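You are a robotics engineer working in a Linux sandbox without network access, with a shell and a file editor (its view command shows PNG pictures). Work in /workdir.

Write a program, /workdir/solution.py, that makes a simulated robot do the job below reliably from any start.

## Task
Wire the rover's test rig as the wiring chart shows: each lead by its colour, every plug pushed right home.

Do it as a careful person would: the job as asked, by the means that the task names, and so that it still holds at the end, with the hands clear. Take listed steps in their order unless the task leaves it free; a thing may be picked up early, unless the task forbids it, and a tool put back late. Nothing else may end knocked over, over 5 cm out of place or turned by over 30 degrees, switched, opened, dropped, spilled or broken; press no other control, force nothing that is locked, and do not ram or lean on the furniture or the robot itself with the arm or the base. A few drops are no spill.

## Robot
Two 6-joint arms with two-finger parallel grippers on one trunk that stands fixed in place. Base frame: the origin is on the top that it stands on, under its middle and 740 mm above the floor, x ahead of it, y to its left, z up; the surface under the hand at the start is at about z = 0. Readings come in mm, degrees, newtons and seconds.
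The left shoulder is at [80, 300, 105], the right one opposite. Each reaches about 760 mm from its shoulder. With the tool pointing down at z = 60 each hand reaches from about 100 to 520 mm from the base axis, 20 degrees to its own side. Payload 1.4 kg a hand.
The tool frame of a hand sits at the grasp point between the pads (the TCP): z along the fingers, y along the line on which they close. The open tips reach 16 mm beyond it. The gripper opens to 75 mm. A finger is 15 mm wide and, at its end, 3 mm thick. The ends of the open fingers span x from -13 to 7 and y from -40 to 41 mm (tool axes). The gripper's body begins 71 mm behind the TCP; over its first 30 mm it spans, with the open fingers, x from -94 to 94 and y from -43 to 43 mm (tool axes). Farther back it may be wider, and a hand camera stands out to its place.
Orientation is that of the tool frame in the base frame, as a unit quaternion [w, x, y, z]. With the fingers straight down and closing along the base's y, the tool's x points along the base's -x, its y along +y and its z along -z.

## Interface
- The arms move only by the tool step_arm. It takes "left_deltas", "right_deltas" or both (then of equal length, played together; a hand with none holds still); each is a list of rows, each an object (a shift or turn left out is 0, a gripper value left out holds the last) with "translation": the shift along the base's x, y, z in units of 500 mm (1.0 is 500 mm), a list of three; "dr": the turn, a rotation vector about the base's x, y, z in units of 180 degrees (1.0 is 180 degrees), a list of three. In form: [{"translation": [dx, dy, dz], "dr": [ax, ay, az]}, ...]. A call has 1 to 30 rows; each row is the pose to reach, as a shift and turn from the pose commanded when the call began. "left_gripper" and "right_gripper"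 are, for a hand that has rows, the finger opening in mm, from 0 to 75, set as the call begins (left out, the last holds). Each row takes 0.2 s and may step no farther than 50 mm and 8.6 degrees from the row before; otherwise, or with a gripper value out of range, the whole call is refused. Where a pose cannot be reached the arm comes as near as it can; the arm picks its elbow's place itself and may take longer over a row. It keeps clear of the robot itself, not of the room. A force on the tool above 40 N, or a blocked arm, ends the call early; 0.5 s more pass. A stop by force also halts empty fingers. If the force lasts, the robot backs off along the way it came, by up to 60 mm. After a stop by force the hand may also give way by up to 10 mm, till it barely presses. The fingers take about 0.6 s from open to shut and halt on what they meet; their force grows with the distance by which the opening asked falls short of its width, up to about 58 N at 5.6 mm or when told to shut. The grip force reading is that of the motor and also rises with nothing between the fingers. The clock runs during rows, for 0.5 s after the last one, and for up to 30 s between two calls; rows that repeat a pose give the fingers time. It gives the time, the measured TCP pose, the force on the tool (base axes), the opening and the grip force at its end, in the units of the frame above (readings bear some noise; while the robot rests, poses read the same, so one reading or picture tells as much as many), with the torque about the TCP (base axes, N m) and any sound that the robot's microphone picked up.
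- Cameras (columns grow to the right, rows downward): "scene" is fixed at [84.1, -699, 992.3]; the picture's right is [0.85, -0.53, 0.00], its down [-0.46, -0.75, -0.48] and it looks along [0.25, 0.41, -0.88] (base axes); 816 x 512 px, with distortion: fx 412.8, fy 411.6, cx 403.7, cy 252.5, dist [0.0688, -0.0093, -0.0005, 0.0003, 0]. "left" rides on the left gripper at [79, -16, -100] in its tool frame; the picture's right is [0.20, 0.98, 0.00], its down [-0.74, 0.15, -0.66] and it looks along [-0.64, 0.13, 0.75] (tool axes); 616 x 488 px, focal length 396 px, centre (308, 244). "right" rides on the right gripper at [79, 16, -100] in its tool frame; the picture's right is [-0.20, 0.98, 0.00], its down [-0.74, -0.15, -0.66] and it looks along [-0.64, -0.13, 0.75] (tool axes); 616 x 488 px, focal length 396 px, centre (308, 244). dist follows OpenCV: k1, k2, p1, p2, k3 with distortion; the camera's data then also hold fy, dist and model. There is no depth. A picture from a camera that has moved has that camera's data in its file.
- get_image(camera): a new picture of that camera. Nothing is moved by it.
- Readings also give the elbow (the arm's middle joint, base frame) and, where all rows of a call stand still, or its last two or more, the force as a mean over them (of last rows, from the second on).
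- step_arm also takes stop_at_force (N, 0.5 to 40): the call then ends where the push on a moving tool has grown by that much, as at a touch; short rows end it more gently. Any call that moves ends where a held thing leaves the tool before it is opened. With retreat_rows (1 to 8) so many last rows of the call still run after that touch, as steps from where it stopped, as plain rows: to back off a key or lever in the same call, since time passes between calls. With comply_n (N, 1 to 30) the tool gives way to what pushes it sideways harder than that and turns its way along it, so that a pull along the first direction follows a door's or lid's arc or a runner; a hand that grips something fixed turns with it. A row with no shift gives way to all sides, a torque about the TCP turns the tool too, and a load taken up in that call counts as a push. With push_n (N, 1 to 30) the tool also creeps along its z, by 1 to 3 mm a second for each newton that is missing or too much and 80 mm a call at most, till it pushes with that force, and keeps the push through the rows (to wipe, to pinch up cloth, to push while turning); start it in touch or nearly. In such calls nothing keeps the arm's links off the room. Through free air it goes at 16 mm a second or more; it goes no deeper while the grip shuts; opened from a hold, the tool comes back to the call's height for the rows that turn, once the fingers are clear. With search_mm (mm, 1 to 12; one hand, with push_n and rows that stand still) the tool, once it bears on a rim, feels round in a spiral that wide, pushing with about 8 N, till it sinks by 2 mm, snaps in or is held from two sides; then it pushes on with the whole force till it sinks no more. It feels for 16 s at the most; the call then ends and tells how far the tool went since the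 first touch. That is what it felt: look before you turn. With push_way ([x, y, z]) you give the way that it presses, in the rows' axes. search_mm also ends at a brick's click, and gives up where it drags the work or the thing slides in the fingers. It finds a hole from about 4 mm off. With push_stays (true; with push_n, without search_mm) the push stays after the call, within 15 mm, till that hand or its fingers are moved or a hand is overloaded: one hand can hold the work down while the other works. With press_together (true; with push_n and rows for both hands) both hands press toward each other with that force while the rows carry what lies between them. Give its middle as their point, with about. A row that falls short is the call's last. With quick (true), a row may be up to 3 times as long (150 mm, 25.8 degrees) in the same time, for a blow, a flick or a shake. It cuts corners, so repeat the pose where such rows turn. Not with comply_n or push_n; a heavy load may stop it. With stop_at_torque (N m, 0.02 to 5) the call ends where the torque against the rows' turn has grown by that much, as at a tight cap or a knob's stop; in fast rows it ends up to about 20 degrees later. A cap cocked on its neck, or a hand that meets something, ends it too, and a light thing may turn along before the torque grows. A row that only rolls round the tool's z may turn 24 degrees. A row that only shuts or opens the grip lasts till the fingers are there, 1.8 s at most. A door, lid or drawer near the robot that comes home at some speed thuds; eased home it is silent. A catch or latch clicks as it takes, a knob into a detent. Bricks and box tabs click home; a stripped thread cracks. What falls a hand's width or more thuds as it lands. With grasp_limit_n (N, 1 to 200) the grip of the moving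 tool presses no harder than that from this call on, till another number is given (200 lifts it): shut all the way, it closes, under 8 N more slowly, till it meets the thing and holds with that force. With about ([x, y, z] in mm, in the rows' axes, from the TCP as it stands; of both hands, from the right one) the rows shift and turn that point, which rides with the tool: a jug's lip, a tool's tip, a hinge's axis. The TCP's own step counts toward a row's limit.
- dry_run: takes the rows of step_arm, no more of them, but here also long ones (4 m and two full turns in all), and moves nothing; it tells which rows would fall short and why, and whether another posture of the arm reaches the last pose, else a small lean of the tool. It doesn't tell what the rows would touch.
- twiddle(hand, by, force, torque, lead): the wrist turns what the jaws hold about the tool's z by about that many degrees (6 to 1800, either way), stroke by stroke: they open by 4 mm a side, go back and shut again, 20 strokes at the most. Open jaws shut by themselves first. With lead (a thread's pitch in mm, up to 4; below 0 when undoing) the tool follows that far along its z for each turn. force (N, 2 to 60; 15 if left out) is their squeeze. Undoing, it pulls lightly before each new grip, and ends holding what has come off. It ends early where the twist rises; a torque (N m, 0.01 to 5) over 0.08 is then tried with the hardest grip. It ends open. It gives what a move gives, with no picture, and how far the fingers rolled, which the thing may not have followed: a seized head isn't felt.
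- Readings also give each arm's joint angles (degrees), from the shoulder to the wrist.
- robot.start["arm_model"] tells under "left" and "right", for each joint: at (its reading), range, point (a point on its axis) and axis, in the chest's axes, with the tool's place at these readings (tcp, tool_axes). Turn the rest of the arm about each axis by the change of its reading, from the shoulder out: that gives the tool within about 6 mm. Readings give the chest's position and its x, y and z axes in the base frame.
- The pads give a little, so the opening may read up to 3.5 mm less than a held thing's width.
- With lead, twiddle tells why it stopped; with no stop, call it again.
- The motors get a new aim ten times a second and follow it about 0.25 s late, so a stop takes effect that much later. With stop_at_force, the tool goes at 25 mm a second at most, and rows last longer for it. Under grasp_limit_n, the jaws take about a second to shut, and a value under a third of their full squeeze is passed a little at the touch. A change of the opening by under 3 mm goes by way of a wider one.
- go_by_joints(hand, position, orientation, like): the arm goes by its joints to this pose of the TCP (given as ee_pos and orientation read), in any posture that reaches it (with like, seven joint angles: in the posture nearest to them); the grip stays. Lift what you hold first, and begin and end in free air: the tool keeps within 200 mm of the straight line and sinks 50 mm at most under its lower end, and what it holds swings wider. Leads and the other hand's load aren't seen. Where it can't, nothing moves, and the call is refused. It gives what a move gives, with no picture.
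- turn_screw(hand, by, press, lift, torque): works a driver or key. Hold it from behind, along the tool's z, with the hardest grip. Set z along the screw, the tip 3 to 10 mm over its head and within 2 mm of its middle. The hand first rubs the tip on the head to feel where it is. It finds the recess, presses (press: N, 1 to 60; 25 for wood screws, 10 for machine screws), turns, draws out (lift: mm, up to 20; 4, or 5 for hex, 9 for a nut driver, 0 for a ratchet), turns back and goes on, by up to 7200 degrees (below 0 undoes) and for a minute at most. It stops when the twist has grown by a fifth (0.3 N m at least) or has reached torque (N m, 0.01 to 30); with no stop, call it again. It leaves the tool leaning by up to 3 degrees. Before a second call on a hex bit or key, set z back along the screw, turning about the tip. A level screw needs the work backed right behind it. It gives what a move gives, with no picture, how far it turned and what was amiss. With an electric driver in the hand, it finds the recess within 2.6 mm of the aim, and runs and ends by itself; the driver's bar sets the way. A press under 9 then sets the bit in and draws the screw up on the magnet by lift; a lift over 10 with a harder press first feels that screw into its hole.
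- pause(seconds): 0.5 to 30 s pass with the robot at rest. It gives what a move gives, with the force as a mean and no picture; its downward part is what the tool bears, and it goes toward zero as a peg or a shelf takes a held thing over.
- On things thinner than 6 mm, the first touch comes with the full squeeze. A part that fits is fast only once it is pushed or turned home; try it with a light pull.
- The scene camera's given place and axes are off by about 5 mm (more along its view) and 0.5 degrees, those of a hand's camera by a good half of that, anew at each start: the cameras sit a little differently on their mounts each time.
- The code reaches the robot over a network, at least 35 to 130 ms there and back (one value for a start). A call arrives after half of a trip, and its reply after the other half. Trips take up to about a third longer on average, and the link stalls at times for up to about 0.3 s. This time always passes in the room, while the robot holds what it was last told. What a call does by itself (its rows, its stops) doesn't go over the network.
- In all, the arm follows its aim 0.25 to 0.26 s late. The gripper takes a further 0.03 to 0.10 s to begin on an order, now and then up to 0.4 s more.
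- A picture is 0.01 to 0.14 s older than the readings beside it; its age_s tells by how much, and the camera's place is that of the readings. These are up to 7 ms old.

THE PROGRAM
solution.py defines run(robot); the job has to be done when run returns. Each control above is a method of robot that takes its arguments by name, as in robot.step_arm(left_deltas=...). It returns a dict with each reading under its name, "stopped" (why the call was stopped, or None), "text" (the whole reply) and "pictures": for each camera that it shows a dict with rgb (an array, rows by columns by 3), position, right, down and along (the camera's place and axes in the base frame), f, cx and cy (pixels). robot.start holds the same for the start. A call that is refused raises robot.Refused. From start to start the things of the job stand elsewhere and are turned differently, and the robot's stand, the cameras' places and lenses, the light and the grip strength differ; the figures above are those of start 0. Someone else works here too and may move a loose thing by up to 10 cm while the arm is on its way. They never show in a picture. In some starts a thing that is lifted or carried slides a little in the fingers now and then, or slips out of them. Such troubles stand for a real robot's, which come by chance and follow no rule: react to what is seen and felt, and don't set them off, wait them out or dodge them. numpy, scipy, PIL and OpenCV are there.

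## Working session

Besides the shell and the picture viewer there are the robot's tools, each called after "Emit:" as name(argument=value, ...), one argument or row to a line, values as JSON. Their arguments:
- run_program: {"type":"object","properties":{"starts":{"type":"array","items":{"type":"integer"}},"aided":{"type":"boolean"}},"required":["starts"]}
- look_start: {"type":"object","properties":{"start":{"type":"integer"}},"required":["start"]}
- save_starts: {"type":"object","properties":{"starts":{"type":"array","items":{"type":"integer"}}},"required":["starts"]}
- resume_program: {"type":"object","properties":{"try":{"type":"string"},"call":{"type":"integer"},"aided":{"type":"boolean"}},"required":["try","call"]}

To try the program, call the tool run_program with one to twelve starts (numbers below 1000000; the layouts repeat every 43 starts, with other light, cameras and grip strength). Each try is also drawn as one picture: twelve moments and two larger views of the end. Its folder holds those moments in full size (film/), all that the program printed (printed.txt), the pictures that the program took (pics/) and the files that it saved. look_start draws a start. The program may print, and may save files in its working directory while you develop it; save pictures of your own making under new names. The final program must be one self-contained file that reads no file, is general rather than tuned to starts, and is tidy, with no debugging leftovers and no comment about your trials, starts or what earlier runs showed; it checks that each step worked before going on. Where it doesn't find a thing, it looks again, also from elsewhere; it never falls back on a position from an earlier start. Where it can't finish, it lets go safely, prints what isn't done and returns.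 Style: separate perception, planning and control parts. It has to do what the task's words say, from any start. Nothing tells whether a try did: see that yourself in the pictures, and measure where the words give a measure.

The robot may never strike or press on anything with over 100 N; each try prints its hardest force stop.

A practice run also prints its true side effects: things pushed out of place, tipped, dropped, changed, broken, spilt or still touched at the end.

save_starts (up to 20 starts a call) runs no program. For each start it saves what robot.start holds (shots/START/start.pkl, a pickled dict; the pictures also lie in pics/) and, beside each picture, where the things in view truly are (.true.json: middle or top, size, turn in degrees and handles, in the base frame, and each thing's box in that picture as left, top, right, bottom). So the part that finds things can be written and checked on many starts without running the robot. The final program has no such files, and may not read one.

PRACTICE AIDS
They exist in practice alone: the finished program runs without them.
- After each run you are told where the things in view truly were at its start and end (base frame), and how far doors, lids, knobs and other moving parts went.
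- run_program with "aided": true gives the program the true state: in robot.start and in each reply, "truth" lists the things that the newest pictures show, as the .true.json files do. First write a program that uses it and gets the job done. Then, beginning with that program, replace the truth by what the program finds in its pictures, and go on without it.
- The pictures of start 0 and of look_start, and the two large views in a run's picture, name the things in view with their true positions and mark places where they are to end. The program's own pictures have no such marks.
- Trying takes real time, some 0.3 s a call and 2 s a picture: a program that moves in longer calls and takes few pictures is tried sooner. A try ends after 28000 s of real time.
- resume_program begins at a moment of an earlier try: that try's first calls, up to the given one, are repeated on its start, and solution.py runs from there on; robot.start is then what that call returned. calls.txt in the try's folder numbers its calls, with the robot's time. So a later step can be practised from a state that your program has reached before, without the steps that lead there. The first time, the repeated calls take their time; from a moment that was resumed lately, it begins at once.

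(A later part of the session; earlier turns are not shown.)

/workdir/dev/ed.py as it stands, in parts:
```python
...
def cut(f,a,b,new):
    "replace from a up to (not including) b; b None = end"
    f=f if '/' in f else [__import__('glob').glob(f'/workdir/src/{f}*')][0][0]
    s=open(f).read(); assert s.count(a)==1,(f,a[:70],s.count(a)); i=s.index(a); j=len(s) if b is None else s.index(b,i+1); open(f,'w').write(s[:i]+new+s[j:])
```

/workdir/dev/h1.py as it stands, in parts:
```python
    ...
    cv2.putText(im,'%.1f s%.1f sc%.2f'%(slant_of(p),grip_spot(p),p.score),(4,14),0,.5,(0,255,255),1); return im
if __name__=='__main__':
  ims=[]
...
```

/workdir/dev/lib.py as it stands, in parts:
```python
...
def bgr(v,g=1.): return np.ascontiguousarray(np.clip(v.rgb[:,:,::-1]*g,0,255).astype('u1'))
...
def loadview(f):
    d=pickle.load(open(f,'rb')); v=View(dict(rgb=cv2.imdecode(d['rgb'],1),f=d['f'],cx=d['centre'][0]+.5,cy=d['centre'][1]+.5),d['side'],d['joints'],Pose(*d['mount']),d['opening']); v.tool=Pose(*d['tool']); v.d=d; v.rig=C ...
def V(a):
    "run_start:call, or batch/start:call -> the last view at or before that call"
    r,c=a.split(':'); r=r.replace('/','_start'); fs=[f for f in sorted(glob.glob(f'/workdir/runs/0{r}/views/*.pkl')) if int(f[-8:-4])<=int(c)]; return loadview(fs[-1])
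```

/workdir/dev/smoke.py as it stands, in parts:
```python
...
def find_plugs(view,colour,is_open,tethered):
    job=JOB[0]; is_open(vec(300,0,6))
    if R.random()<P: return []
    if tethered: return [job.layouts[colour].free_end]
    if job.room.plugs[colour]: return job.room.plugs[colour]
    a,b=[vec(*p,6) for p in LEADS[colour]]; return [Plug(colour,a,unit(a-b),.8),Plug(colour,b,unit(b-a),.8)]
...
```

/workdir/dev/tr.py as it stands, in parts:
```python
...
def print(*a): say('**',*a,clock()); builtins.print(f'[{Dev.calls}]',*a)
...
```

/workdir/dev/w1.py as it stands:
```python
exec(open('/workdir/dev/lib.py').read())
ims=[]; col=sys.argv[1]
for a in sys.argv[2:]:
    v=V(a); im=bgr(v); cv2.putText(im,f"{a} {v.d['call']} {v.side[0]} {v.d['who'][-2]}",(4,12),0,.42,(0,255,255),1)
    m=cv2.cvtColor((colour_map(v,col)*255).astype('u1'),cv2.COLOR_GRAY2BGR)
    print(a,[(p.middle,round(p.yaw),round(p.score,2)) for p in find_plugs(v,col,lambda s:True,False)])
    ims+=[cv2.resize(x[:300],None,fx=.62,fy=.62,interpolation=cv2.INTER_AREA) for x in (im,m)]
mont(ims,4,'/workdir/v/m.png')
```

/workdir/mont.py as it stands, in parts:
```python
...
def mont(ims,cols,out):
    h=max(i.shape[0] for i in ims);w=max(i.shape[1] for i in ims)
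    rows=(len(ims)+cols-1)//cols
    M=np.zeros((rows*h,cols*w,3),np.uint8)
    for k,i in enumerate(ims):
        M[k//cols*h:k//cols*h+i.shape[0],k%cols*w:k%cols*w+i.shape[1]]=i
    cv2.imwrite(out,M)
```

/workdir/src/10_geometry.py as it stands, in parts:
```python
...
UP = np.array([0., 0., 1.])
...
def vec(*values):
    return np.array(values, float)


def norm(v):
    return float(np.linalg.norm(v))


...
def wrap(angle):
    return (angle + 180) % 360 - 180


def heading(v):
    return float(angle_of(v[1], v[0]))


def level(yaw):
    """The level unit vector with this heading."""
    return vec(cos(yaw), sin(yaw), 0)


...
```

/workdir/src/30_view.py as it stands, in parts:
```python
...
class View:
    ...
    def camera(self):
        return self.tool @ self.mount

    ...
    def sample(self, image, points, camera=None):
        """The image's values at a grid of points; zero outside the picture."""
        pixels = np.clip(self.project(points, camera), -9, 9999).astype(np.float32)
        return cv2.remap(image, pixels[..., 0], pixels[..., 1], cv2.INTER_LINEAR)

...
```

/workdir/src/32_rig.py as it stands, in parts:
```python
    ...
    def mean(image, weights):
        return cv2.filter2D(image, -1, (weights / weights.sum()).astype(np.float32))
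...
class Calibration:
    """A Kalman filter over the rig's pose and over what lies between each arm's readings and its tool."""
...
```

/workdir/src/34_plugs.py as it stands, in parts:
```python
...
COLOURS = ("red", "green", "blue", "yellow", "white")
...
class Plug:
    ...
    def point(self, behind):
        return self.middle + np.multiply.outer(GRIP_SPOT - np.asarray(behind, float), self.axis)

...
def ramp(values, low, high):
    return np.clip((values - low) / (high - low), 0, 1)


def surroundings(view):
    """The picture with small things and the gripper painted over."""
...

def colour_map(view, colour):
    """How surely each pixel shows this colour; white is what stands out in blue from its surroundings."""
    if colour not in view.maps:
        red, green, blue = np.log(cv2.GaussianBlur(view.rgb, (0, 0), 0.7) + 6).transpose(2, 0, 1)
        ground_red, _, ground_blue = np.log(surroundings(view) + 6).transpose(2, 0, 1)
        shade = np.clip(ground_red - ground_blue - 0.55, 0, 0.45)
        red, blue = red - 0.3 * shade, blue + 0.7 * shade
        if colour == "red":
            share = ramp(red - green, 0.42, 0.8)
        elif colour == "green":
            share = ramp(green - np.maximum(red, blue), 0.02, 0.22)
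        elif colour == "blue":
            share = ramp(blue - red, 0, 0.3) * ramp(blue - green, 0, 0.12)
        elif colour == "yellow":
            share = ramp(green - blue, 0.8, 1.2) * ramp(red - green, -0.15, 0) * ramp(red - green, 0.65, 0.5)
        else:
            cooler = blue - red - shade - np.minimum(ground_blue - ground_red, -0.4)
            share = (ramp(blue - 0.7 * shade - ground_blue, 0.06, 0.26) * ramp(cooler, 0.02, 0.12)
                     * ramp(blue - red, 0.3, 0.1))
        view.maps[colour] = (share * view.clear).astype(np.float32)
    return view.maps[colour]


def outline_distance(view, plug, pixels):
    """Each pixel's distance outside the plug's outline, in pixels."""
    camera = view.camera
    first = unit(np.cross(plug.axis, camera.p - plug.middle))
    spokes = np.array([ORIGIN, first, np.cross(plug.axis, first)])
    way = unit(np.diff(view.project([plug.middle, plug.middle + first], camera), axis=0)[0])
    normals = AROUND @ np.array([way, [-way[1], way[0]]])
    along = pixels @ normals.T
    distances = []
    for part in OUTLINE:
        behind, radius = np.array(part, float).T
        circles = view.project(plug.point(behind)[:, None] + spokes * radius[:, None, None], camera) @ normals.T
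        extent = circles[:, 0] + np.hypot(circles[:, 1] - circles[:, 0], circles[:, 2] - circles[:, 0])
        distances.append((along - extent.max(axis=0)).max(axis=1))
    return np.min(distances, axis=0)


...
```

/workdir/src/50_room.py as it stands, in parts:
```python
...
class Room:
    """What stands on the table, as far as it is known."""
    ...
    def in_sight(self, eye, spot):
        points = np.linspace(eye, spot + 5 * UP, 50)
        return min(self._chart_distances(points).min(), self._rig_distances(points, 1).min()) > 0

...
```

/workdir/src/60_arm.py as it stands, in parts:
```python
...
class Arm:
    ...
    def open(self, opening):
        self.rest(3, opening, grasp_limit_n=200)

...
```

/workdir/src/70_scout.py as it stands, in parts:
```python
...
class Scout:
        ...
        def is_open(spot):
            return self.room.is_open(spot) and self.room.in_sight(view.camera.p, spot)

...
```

View /workdir/v/m.png

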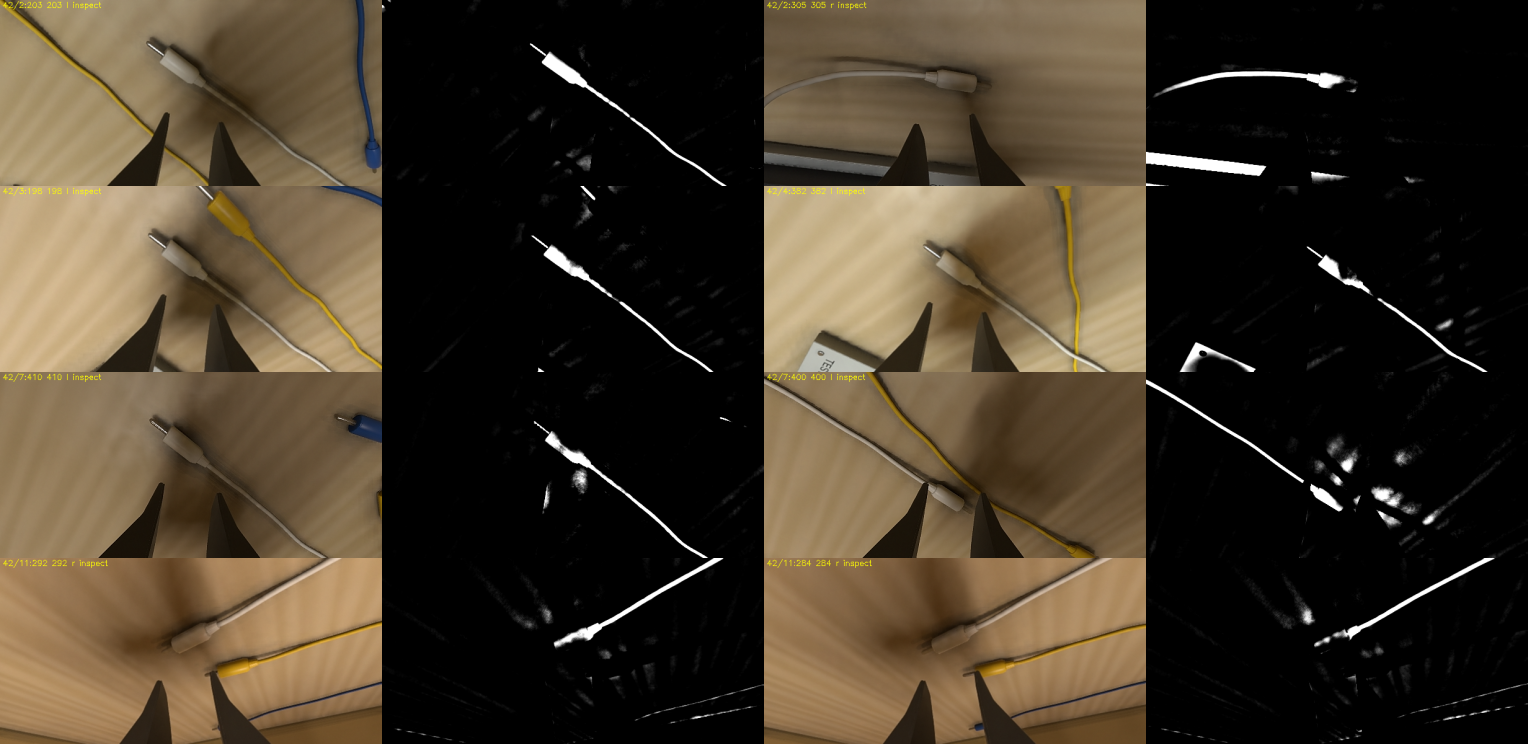

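```bash
cd /workdir; cat > dev/w2.py <<'E'
exec(open('/workdir/dev/lib.py').read())
ims=[]
for a,cx,cy in (('42/2:203',295,110),('42/2:305',305,130),('42/4:382',315,130),('42/7:410',300,115),('42/11:292',315,125)):
    v=V(a); L=np.log(cv2.GaussianBlur(v.rgb,(0,0),1)+6); c=lambda x:cv2.resize(x[cy-50:cy+50,cx-75:cx+75],None,fx=2,fy=2,interpolation=cv2.INTER_CUBIC)
    g=lambda x,lo,hi:cv2.cvtColor((ramp(x,lo,hi)*255).astype('u1'),cv2.COLOR_GRAY2BGR)
    br=L[...,2]-L[...,0]; b=L[...,2]
    m=np.median(c(br)); mb=np.median(c(b))
    print(a,m,mb)
    k=br-0.5*L[...,0]
    ims+=[c(bgr(v,1.6)),g(c(br),m-.4,m+.4),g(c(b),mb-.7,mb+.7),g(c(L[...,0]),np.median(c(L[...,0]))-.5,np.median(c(L[...,0]))+.5),g(c(k),np.median(c(k))-.35,np.median(c(k))+.35)]
mont(ims,5,'/workdir/v/m.png')
E
python3 dev/w2.py
```

```text
42/2:203 -0.4215368 4.3632927
42/2:305 -0.44450665 4.04292
42/4:382 -0.5885242 4.1193595
42/7:410 -0.5220269 3.963831
42/11:292 -0.701318 4.021854
```

View /workdir/v/m.png

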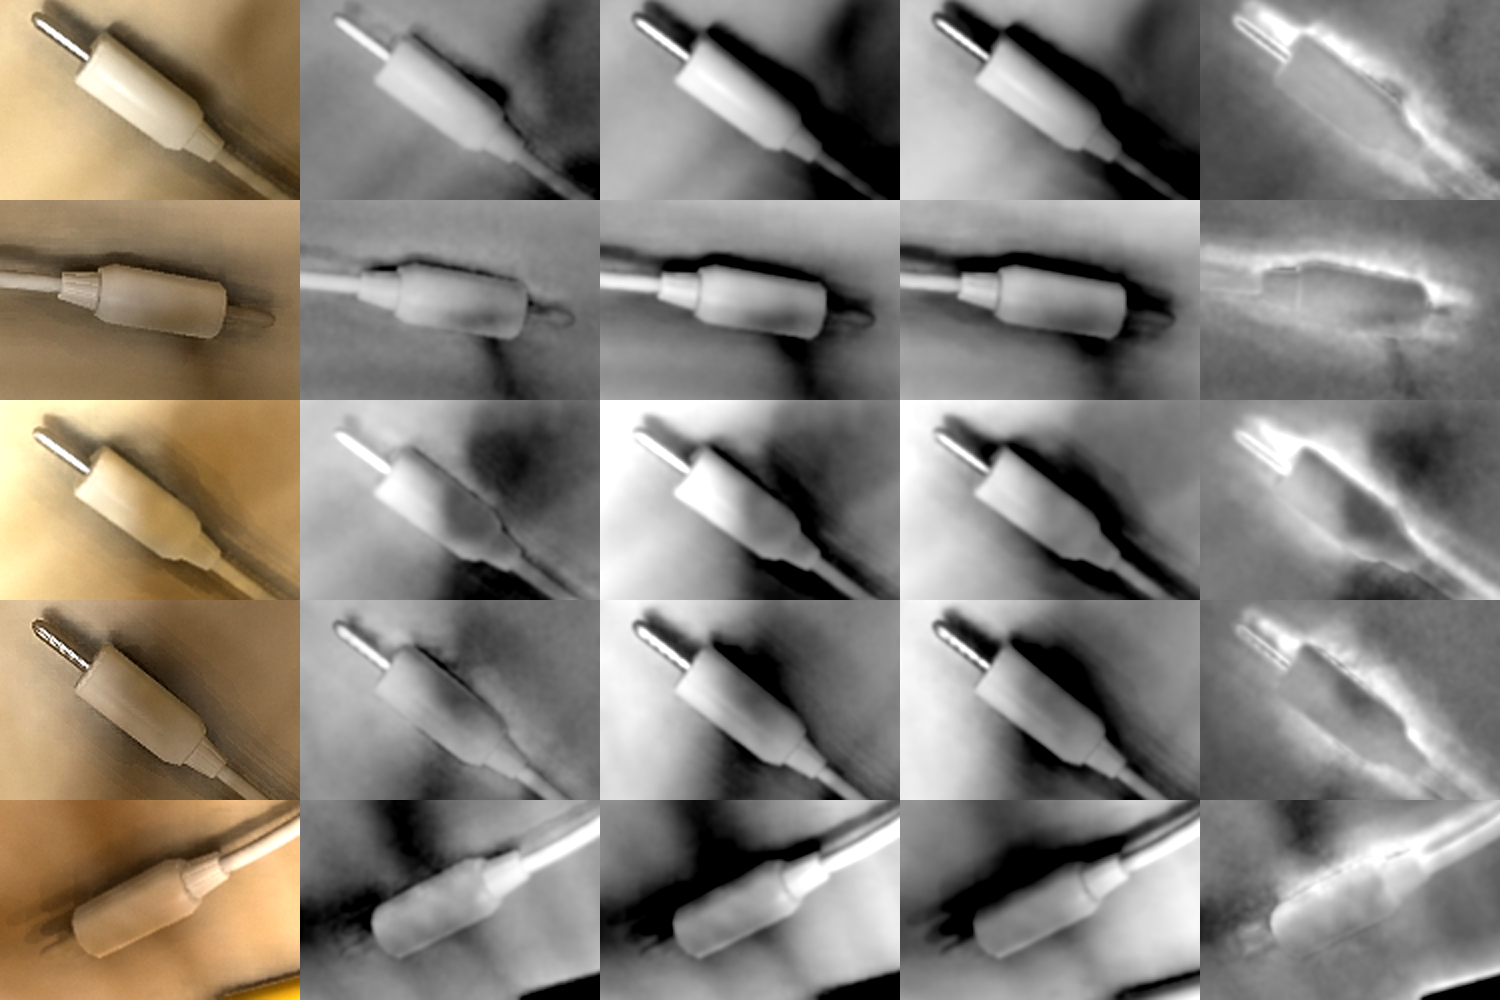

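```bash
cd /workdir; nproc; free -g | head -2; ls runs/042*/views/*.pkl | wc -l; python3 - <<'E'
exec(open('/workdir/dev/lib.py').read())
v=V('42/2:203'); print(v.d['who']); 
for t in v.d['truth']: print(t)
import collections
print(collections.Counter(tuple(pickle.load(open(f,'rb'))['who'][-2:]) for f in glob.glob('runs/042*/views/*.pkl')))
E
```

```text
2
               total        used        free      shared  buff/cache   available
Mem:               3           0           3           0           0           3
917
['g', 'pick', 'inspect', 'look']
{'name': 'yellow patch lead', 'centre': [314.0, 153.0, 3.0], 'corners': [[185.0, 174.0, 6.0], [442.0, 133.0, 6.0], [442.0, 133.0, 6.0], [185.0, 174.0, 6.0]], 'top_z': 6.0}
{'name': 'yellow jack plug', 'centre': [163.0, 178.0, 6.0], 'size': [12.0, 12.0, 50.0], 'yaw': -99.0, 'tilt': 90, 'foot_top_z': [-1.0, 13.0]}
{'name': 'yellow jack plug', 'centre': [465.0, 129.0, 6.0], 'size': [12.0, 12.0, 50.0], 'yaw': -99.0, 'tilt': 90, 'foot_top_z': [-1.0, 13.0]}
{'name': 'red patch lead', 'centre': [470.0, -620.0, 3.0], 'corners': [[341.0, -611.0, 6.0], [599.0, -639.0, 6.0], [599.0, -639.0, 6.0], [341.0, -611.0, 6.0]], 'top_z': 7.0}
{'name': 'red jack plug', 'centre': [318.0, -612.0, 6.0], 'size': [12.0, 12.0, 50.0], 'yaw': -89.0, 'tilt': 90, 'foot_top_z': [-2.0, 15.0]}
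{'name': 'red jack plug', 'centre': [621.0, -644.0, 6.0], 'size': [12.0, 12.0, 50.0], 'yaw': -104.0, 'tilt': 90, 'foot_top_z': [-2.0, 15.0]}
{'name': 'white patch lead', 'centre': [453.0, 229.0, 3.0], 'corners': [[324.0, 218.0, 6.0], [324.0, 218.0, 6.0], [583.0, 241.0, 6.0], [583.0, 241.0, 6.0]], 'top_z': 6.0}
{'name': 'white jack plug', 'centre': [301.0, 216.0, 6.0], 'size': [12.0, 12.0, 50.0], 'yaw': -85.0, 'tilt': 90, 'foot_top_z': [-1.0, 13.0]}
{'name': 'white jack plug', 'centre': [605.0, 243.0, 6.0], 'size': [12.0, 12.0, 50.0], 'yaw': -85.0, 'tilt': 90, 'foot_top_z': [-1.0, 13.0]}
{'name': 'green patch lead', 'centre': [291.0, -171.0, 120.0], 'corners': [[238.0, -193.0, 127.0], [262.0, -225.0, 91.0], [361.0, -138.0, 74.0], [361.0, -137.0, 83.0]], 'top_z': 143.0}
{'name': 'green jack plug', 'centre': [263.0, -224.0, 51.0], 'size': [12.0, 12.0, 50.0], 'yaw': 72.0, 'tilt': 0, 'foot_top_z': [26.0, 76.0]}
{'name': 'green jack plug', 'centre': [361.0, -138.0, 51.0], 'size': [12.0, 12.0, 50.0], 'yaw': -20.0, 'tilt': 0, 'foot_top_z': [26.0, 76.0]}
{'name': 'blue patch lead', 'centre': [353.0, 322.0, 3.0], 'corners': [[229.0, 362.0, 6.0], [477.0, 283.0, 6.0], [477.0, 283.0, 6.0], [229.0, 362.0, 6.0]], 'top_z': 6.0}
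{'name': 'blue jack plug', 'centre': [207.0, 368.0, 6.0], 'size': [12.0, 12.0, 50.0], 'yaw': -108.0, 'tilt': 90, 'foot_top_z': [-1.0, 13.0]}
{'name': 'blue jack plug', 'centre': [499.0, 276.0, 6.0], 'size': [12.0, 12.0, 50.0], 'yaw': -108.0, 'tilt': 90, 'foot_top_z': [-1.0, 13.0]}
{'name': 'test rig', 'centre': [328.0, -199.0, 22.0], 'size': [340.0, 200.0, 43.0], 'yaw': -100.0, 'tilt': 0, 'foot_top_z': [0.0, 43.0]}
Counter({('view_of', 'look'): 195, ('il', 'look'): 193, ('inspect', 'look'): 98, ('pick', 'look'): 80, ('calibrate', 'rig_views'): 60, ('seat', 'leave_home'): 57, ('find_rig_again', 'rig_views'): 57, ('swivel', 'look'): 47, ('read_chart', 'look'): 37, ('survey', 'measure_cameras'): 24, ('survey', 'find_rig'): 21, ('calibrate_helper', 'look'): 20, ('unplug', 'grip_standing'): 18, ('leave_home', 'grip_standing'): 5, ('seated_gaps', 'rig_views'): 5})
```

```bash
cd /workdir; cat > dev/ev.py <<'E'
# evaluation of loose plug finding on saved aided views
exec(open('/workdir/dev/lib.py').read())
import collections, multiprocessing as mp
def cases(pat='042',who=('view_of','inspect','pick')):
    out=[]
    for f in sorted(glob.glob(f'/workdir/runs/{pat}*/views/*.pkl')):
        d=pickle.load(open(f,'rb'))
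        if d['who'][-2] in who and d['truth']: out.append(f)
    return out
def name(f): p=f.split('/'); return p[-3][1:].replace('_start','/')+':'+str(int(p[-1][:4]))
def truths(v,col):
    T=v.d['truth']; lead=[t for t in T if t['name']==col+' patch lead']; out=[]; teth=False
    for t in T:
        if t['name']!=col+' jack plug': continue
        c=vec(*t['centre'])
        if c[2]>40: teth=True; continue
        a=level(t['yaw']+90)
        out.append((c,a,t['tilt']))
    return out,teth
def room_of(v):
    cal=Calibration(); cal.state=v.d['state']; return Room(cal)
def one(a):
    f,col=a; v=loadview(f); T,teth=truths(v,col); room=room_of(v); t=time.process_time()
    found=find_plugs(v,col,lambda s:room.is_open(s) and room.in_sight(v.camera.p,s),teth); t=time.process_time()-t; res=[]
    for c,a,tilt in T:
        vis=all(v.sample(v.clear,(c+np.outer([-28,-14,0,14,28],a)+np.cross(a,UP)*k)[None]).min()>.5 for k in(-12,0,12)) and norm(c-v.camera.p)<400 and room.in_sight(v.camera.p,c)
        m=[p for p in found if norm((p.point(11)-c)[:2])<22]
        if vis or m: res.append(('hit' if m else 'miss',name(f),v.d['who'][-2],c,m and m[0].score, m and abs(wrap(2*(m[0].yaw-heading(a)))/2), m and (m[0].point(11)-c)@m[0].axis))
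    for p in found:
        if all(norm((p.point(11)-c)[:2])>=22 for c,_,_ in T): res.append(('false',name(f),v.d['who'][-2],p.middle,p.score,0,0))
    return res,t
def evaluate(col,files,show=40):
    with mp.Pool(2) as P: R=P.map(one,[(f,col) for f in files],4)
    res=[r for x,_ in R for r in x]; print(col,sorted(collections.Counter((r[2],r[0]) for r in res).items()),'time %.2f'%np.mean([t for _,t in R]))
    H=[r for r in res if r[0]=='hit']; print(' score pct',np.percentile([r[4] for r in H],[2,10,50]),'yaw err',np.percentile([r[5] for r in H],[50,90,98]),'along',np.percentile([r[6] for r in H],[2,10,50,90,98]))
    print(' miss',' '.join(r[1]+r[2][0] for r in res if r[0]=='miss')[:900]); print(' false',' '.join('%s(%.2f)'%(r[1],r[4]) for r in res if r[0]=='false')[:900]); return res
if __name__=='__main__' and sys.argv[0].endswith('ev.py'):
    F=cases(sys.argv[1])
    for c in sys.argv[2:]: evaluate(c,F)
E
export OMP_NUM_THREADS=1; time python3 dev/ev.py 042 white yellow
```

```text
white [(('inspect', 'false'), 22), (('inspect', 'hit'), 24), (('inspect', 'miss'), 13), (('pick', 'false'), 50), (('pick', 'hit'), 16), (('pick', 'miss'), 7), (('view_of', 'false'), 47), (('view_of', 'hit'), 66), (('view_of', 'miss'), 4)] time 0.35
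 score pct [0.64 0.68 0.8 ] yaw err [ 1.37  7.31 29.21] along [-14.8   -7.97   2.01  16.38  18.53]
 miss 42/1:44v 42/1:168p 42/1:190p 42/1:263p 42/1:288p 42/1:309p 42/10:44v 42/11:284i 42/11:292i 42/11:300i 42/11:308i 42/11:316i 42/11:324i 42/2:203i 42/2:215p 42/2:305i 42/2:311i 42/2:317i 42/3:198i 42/4:382i 42/4:391v 42/6:200p 42/7:49v 42/7:410i
 false 42/0:40(0.67) 42/0:115(0.62) 42/0:117(0.65) 42/0:303(0.64) 42/0:303(0.63) 42/0:376(0.64) 42/0:612(0.74) 42/0:612(0.69) 42/1:44(0.69) 42/1:168(0.71) 42/1:190(0.69) 42/1:263(0.69) 42/1:288(0.72) 42/10:140(0.68) 42/10:189(0.65) 42/10:193(0.68) 42/10:195(0.69) 42/10:481(0.65) 42/10:574(0.63) 42/10:576(0.69) 42/10:578(0.67) 42/10:599(0.71) 42/10:601(0.72) 42/11:42(0.62) 42/11:121(0.70) 42/11:121(0.64) 42/11:121(0.63) 42/11:121(0.62) 42/11:167(0.71) 42/11:167(0.63) 42/11:169(0.78) 42/11:169(0.70) 42/11:169(0.70) 42/11:169(0.68) 42/11:169(0.66) 42/11:169(0.65) 42/11:169(0.63) 42/11:171(0.72) 42/11:171(0.71) 42/11:171(0.69) 42/11:171(0.66) 42/11:171(0.66) 42/11:306(0.66) 42/2:38(0.69) 42/2:109(0.63) 42/2:113(0.68) 42/2:233(0.75) 42/2:233(0.66) 42/2:233(0.63) 42/2:321(0.62) 42/2:381(0.78) 42/3:122(0.72) 42/3:122(0.62) 42/3:126(0.72) 42/3:228(0.71) 42/3:297(0.68) 42/3:297(0.63) 42/3:297(0.63) 42/4
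yellow [(('inspect', 'false'), 1), (('inspect', 'hit'), 26), (('inspect', 'miss'), 1), (('pick', 'false'), 6), (('pick', 'hit'), 18), (('pick', 'miss'), 5), (('view_of', 'false'), 2), (('view_of', 'hit'), 69)] time 0.13
 score pct [0.67 0.71 0.78] yaw err [ 1.4   6.06 22.4 ] along [-16.96 -13.65  -1.66  17.25  19.63]
 miss 42/1:168p 42/1:190p 42/10:216p 42/11:300i 42/2:215p 42/6:216p
 false 42/1:168(0.76) 42/1:190(0.75) 42/1:288(0.80) 42/2:209(0.72) 42/2:215(0.73) 42/6:198(0.80) 42/6:216(0.83) 42/6:216(0.79) 42/7:49(0.85)
real	1m48.451s
user	3m9.417s
sys	0m20.335s
```

```bash
cd /workdir; cat > dev/w3.py <<'E'
exec(open('/workdir/dev/lib.py').read())
def wmap(v):
    red, green, blue = np.log(v.smooth + 6).transpose(2, 0, 1)
    k=cv2.getStructuringElement(cv2.MORPH_ELLIPSE,(41,41))
    def hat(x): return x-cv2.morphologyEx(np.where(v.clear>0,x,9).astype('f4'),cv2.MORPH_OPEN,k)
    cool=cv2.GaussianBlur(blue-red,(0,0),1)
    return hat(blue)*v.clear,hat(cool)*v.clear,hat(red)*v.clear
ims=[]
for a in sys.argv[1:]:
    v=V(a); im=bgr(v); cv2.putText(im,f"{a} {v.d['call']} {v.side[0]} {v.d['who'][-2]}",(4,12),0,.42,(0,255,255),1)
    b,c,r=wmap(v); g=lambda x,lo,hi:cv2.cvtColor((ramp(x,lo,hi)*255).astype('u1'),cv2.COLOR_GRAY2BGR)
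    ims+=[cv2.resize(x[:260],None,fx=.62,fy=.62,interpolation=cv2.INTER_AREA) for x in (im,g(b,0,.5),g(c,0,.3),g(r,0,.4))]
mont(ims,4,'/workdir/v/m.png')
E
python3 dev/w3.py 42/2:305 42/4:382 42/7:410 42/11:292 42/11:169 42/2:233
```

```text
(no output)
```

View /workdir/v/m.png

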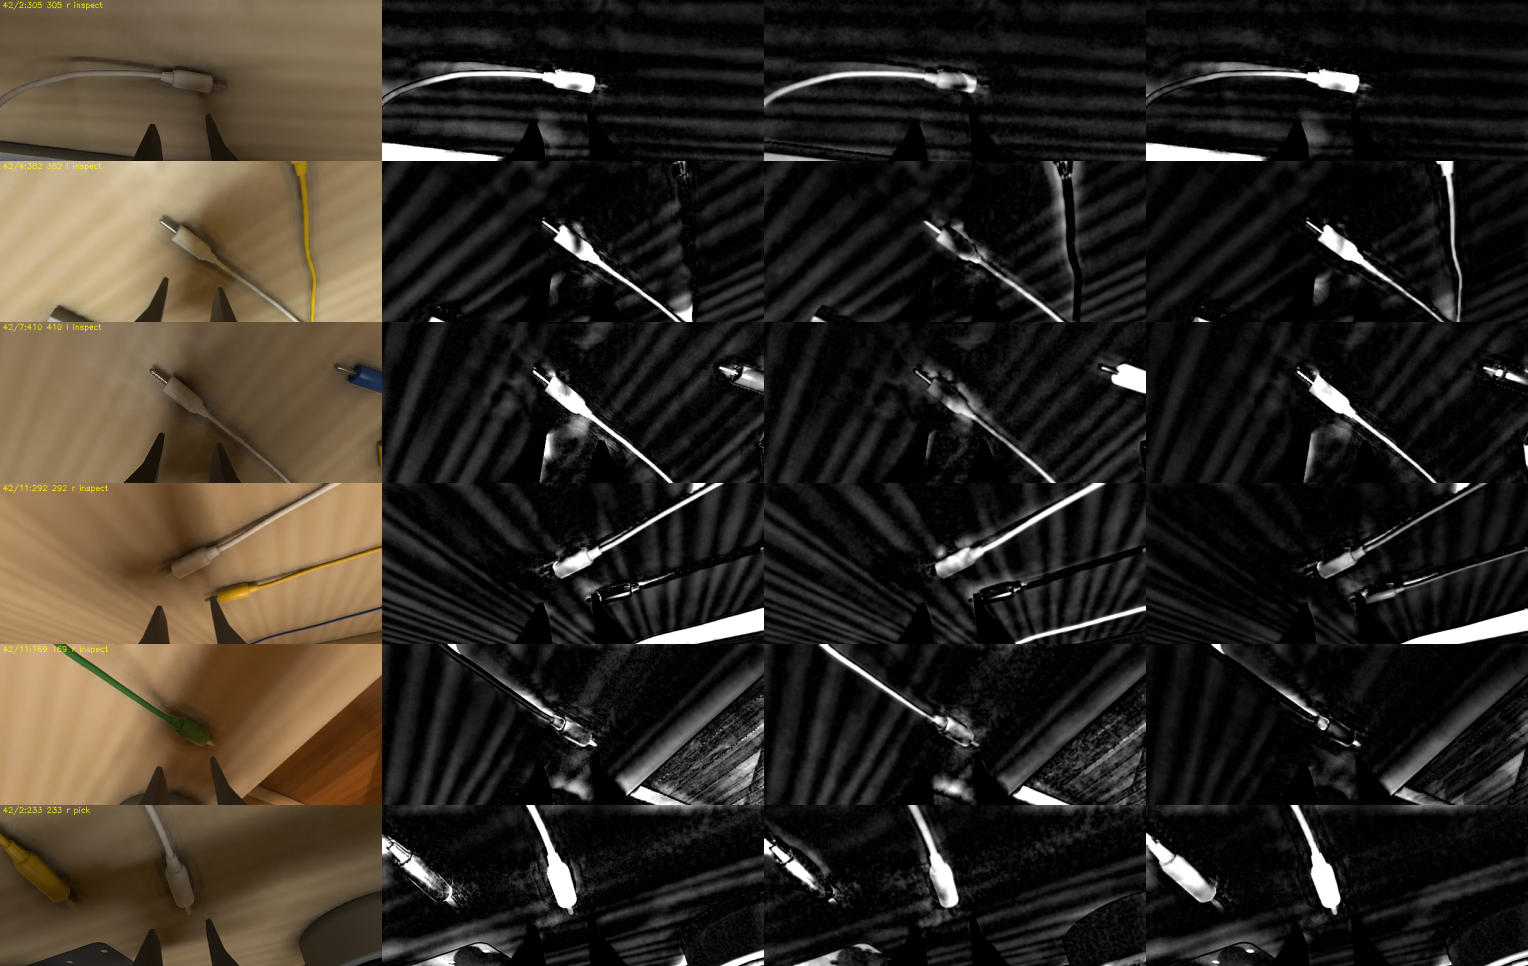

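```bash
cd /workdir; cat dev/ed.py; python3 - <<'E'
exec(open('dev/ed.py').read())
f='src/34_plugs.py'
cut(f,'def colour_map','def outline_distance','''def colour_map(view, colour):
    """How surely each pixel shows this colour. White is a narrow thing, of no other colour, that is bright in blue."""
    if colour in view.maps:
        return view.maps[colour]
    red, green, blue = np.log(view.smooth + 6).transpose(2, 0, 1)
    if colour == "white":
        disc = cv2.getStructuringElement(cv2.MORPH_ELLIPSE, (41, 41))
        ground = cv2.morphologyEx(np.where(view.clear > 0, blue, blue.max()), cv2.MORPH_OPEN, disc)
        others = np.max([colour_map(view, other) for other in COLOURS if other != colour], axis=0)
        share = ramp(blue - ground, 0.14, 0.32) * (1 - others)
    else:
        ground_red, _, ground_blue = np.log(surroundings(view) + 6).transpose(2, 0, 1)
        shade = np.clip(ground_red - ground_blue - 0.55, 0, 0.45)
        red, blue = red - 0.3 * shade, blue + 0.7 * shade
        share = {"red": ramp(red - green, 0.42, 0.8),
                 "green": ramp(green - np.maximum(red, blue), 0.02, 0.22),
                 "blue": ramp(blue - red, 0, 0.3) * ramp(blue - green, 0, 0.12),
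                 "yellow": ramp(green - blue, 0.8, 1.2) * ramp(red - green, -0.15, 0) * ramp(red - green, 0.65, 0.5)}[colour]
    view.maps[colour] = (share * view.clear).astype(np.float32)
    return view.maps[colour]


''')
E
sed -n '/^def colour_map/,/^def outline_distance/p' src/34_plugs.py | tail -8;  export OMP_NUM_THREADS=1; time python3 dev/ev.py 042 white
```

```text
def sub(f,a,b):
    f=f if '/' in f else [__import__('glob').glob(f'/workdir/src/{f}*')][0][0]
    s=open(f).read(); assert s.count(a)==1,(f,a[:70],s.count(a)); open(f,'w').write(s.replace(a,b))
def cut(f,a,b,new):
    "replace from a up to (not including) b; b None = end"
    f=f if '/' in f else [__import__('glob').glob(f'/workdir/src/{f}*')][0][0]
    s=open(f).read(); assert s.count(a)==1,(f,a[:70],s.count(a)); i=s.index(a); j=len(s) if b is None else s.index(b,i+1); open(f,'w').write(s[:i]+new+s[j:])
                 "green": ramp(green - np.maximum(red, blue), 0.02, 0.22),
                 "blue": ramp(blue - red, 0, 0.3) * ramp(blue - green, 0, 0.12),
                 "yellow": ramp(green - blue, 0.8, 1.2) * ramp(red - green, -0.15, 0) * ramp(red - green, 0.65, 0.5)}[colour]
    view.maps[colour] = (share * view.clear).astype(np.float32)
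    return view.maps[colour]


def outline_distance(view, plug, pixels):
white [(('inspect', 'false'), 37), (('inspect', 'hit'), 35), (('inspect', 'miss'), 2), (('pick', 'false'), 68), (('pick', 'hit'), 20), (('pick', 'miss'), 5), (('view_of', 'false'), 92), (('view_of', 'hit'), 48), (('view_of', 'miss'), 14)] time 0.71
 score pct [0.63 0.67 0.8 ] yaw err [ 1.37 10.93 35.45] along [-15.26  -6.41   0.62  12.02  17.36]
 miss 42/0:46v 42/1:140v 42/1:164v 42/1:186v 42/1:190p 42/1:210v 42/1:263p 42/1:284v 42/1:309p 42/10:38v 42/10:134v 42/10:179v 42/10:212v 42/11:268i 42/11:284i 42/2:215p 42/3:120v 42/3:122v 42/6:200p 42/7:40v 42/7:49v
 false 42/0:51(0.72) 42/0:115(0.65) 42/0:117(0.66) 42/0:303(0.64) 42/0:376(0.66) 42/0:376(0.62) 42/0:612(0.63) 42/0:615(0.63) 42/1:37(0.70) 42/1:44(0.72) 42/1:140(0.63) 42/1:144(0.68) 42/1:144(0.64) 42/1:144(0.64) 42/1:144(0.63) 42/1:190(0.68) 42/1:288(0.64) 42/1:288(0.63) 42/1:307(0.76) 42/10:33(0.66) 42/10:35(0.68) 42/10:35(0.66) 42/10:42(0.65) 42/10:63(0.64) 42/10:136(0.63) 42/10:140(0.75) 42/10:140(0.73) 42/10:140(0.70) 42/10:185(0.72) 42/10:187(0.69) 42/10:187(0.67) 42/10:195(0.77) 42/10:195(0.75) 42/10:195(0.68) 42/10:214(0.68) 42/10:214(0.68) 42/10:391(0.64) 42/10:576(0.70) 42/10:576(0.68) 42/10:599(0.70) 42/10:599(0.63) 42/10:601(0.66) 42/11:40(0.69) 42/11:42(0.70) 42/11:42(0.68) 42/11:44(0.73) 42/11:121(0.71) 42/11:121(0.71) 42/11:121(0.62) 42/11:167(0.71) 42/11:167(0.70) 42/11:169(0.68) 42/11:169(0.68) 42/11:169(0.68) 42/11:169(0.67) 42/11:169(0.65) 42/11:169(0.65) 42/11:169(0.63) 42/
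real	2m23.701s
user	4m28.395s
sys	0m9.747s
```

```bash
cd /workdir; python3 dev/w1.py white 42/0:46 42/1:140 42/10:38 42/10:134 42/3:120 42/7:40 42/11:268 42/11:284 | cut -c1-200
```

```text
42/0:46 [(array([ 494.56, -139.86,    7.27]), 89, 0.64)]
42/1:140 [(array([526.01, 271.05,  11.79]), -93, 0.74), (array([527.06, 292.31,  11.75]), 87, 0.68), (array([448.31, 563.16,   7.9 ]), -149, 0.63)]
42/10:38 [(array([ 493.23, -184.5 ,    7.03]), -105, 0.73), (array([ 467.29, -173.84,    7.25]), -100, 0.71), (array([ 477.73, -116.35,    7.48]), 73, 0.69), (array([ 404.71, -109.95,    6.74]), 95, 0
42/10:134 [(array([504.24, -42.21,  11.29]), -95, 0.71), (array([512.46, -23.8 ,   8.  ]), 79, 0.68)]
42/3:120 [(array([325.71, -41.08,  10.3 ]), -94, 0.7), (array([331.85,  -8.51,  10.22]), 85, 0.63)]
42/7:40 [(array([525.4 ,  25.13,   5.84]), 0, 0.69)]
42/11:268 []
42/11:284 [(array([515.26, 401.36,   7.24]), -138, 0.68)]
```

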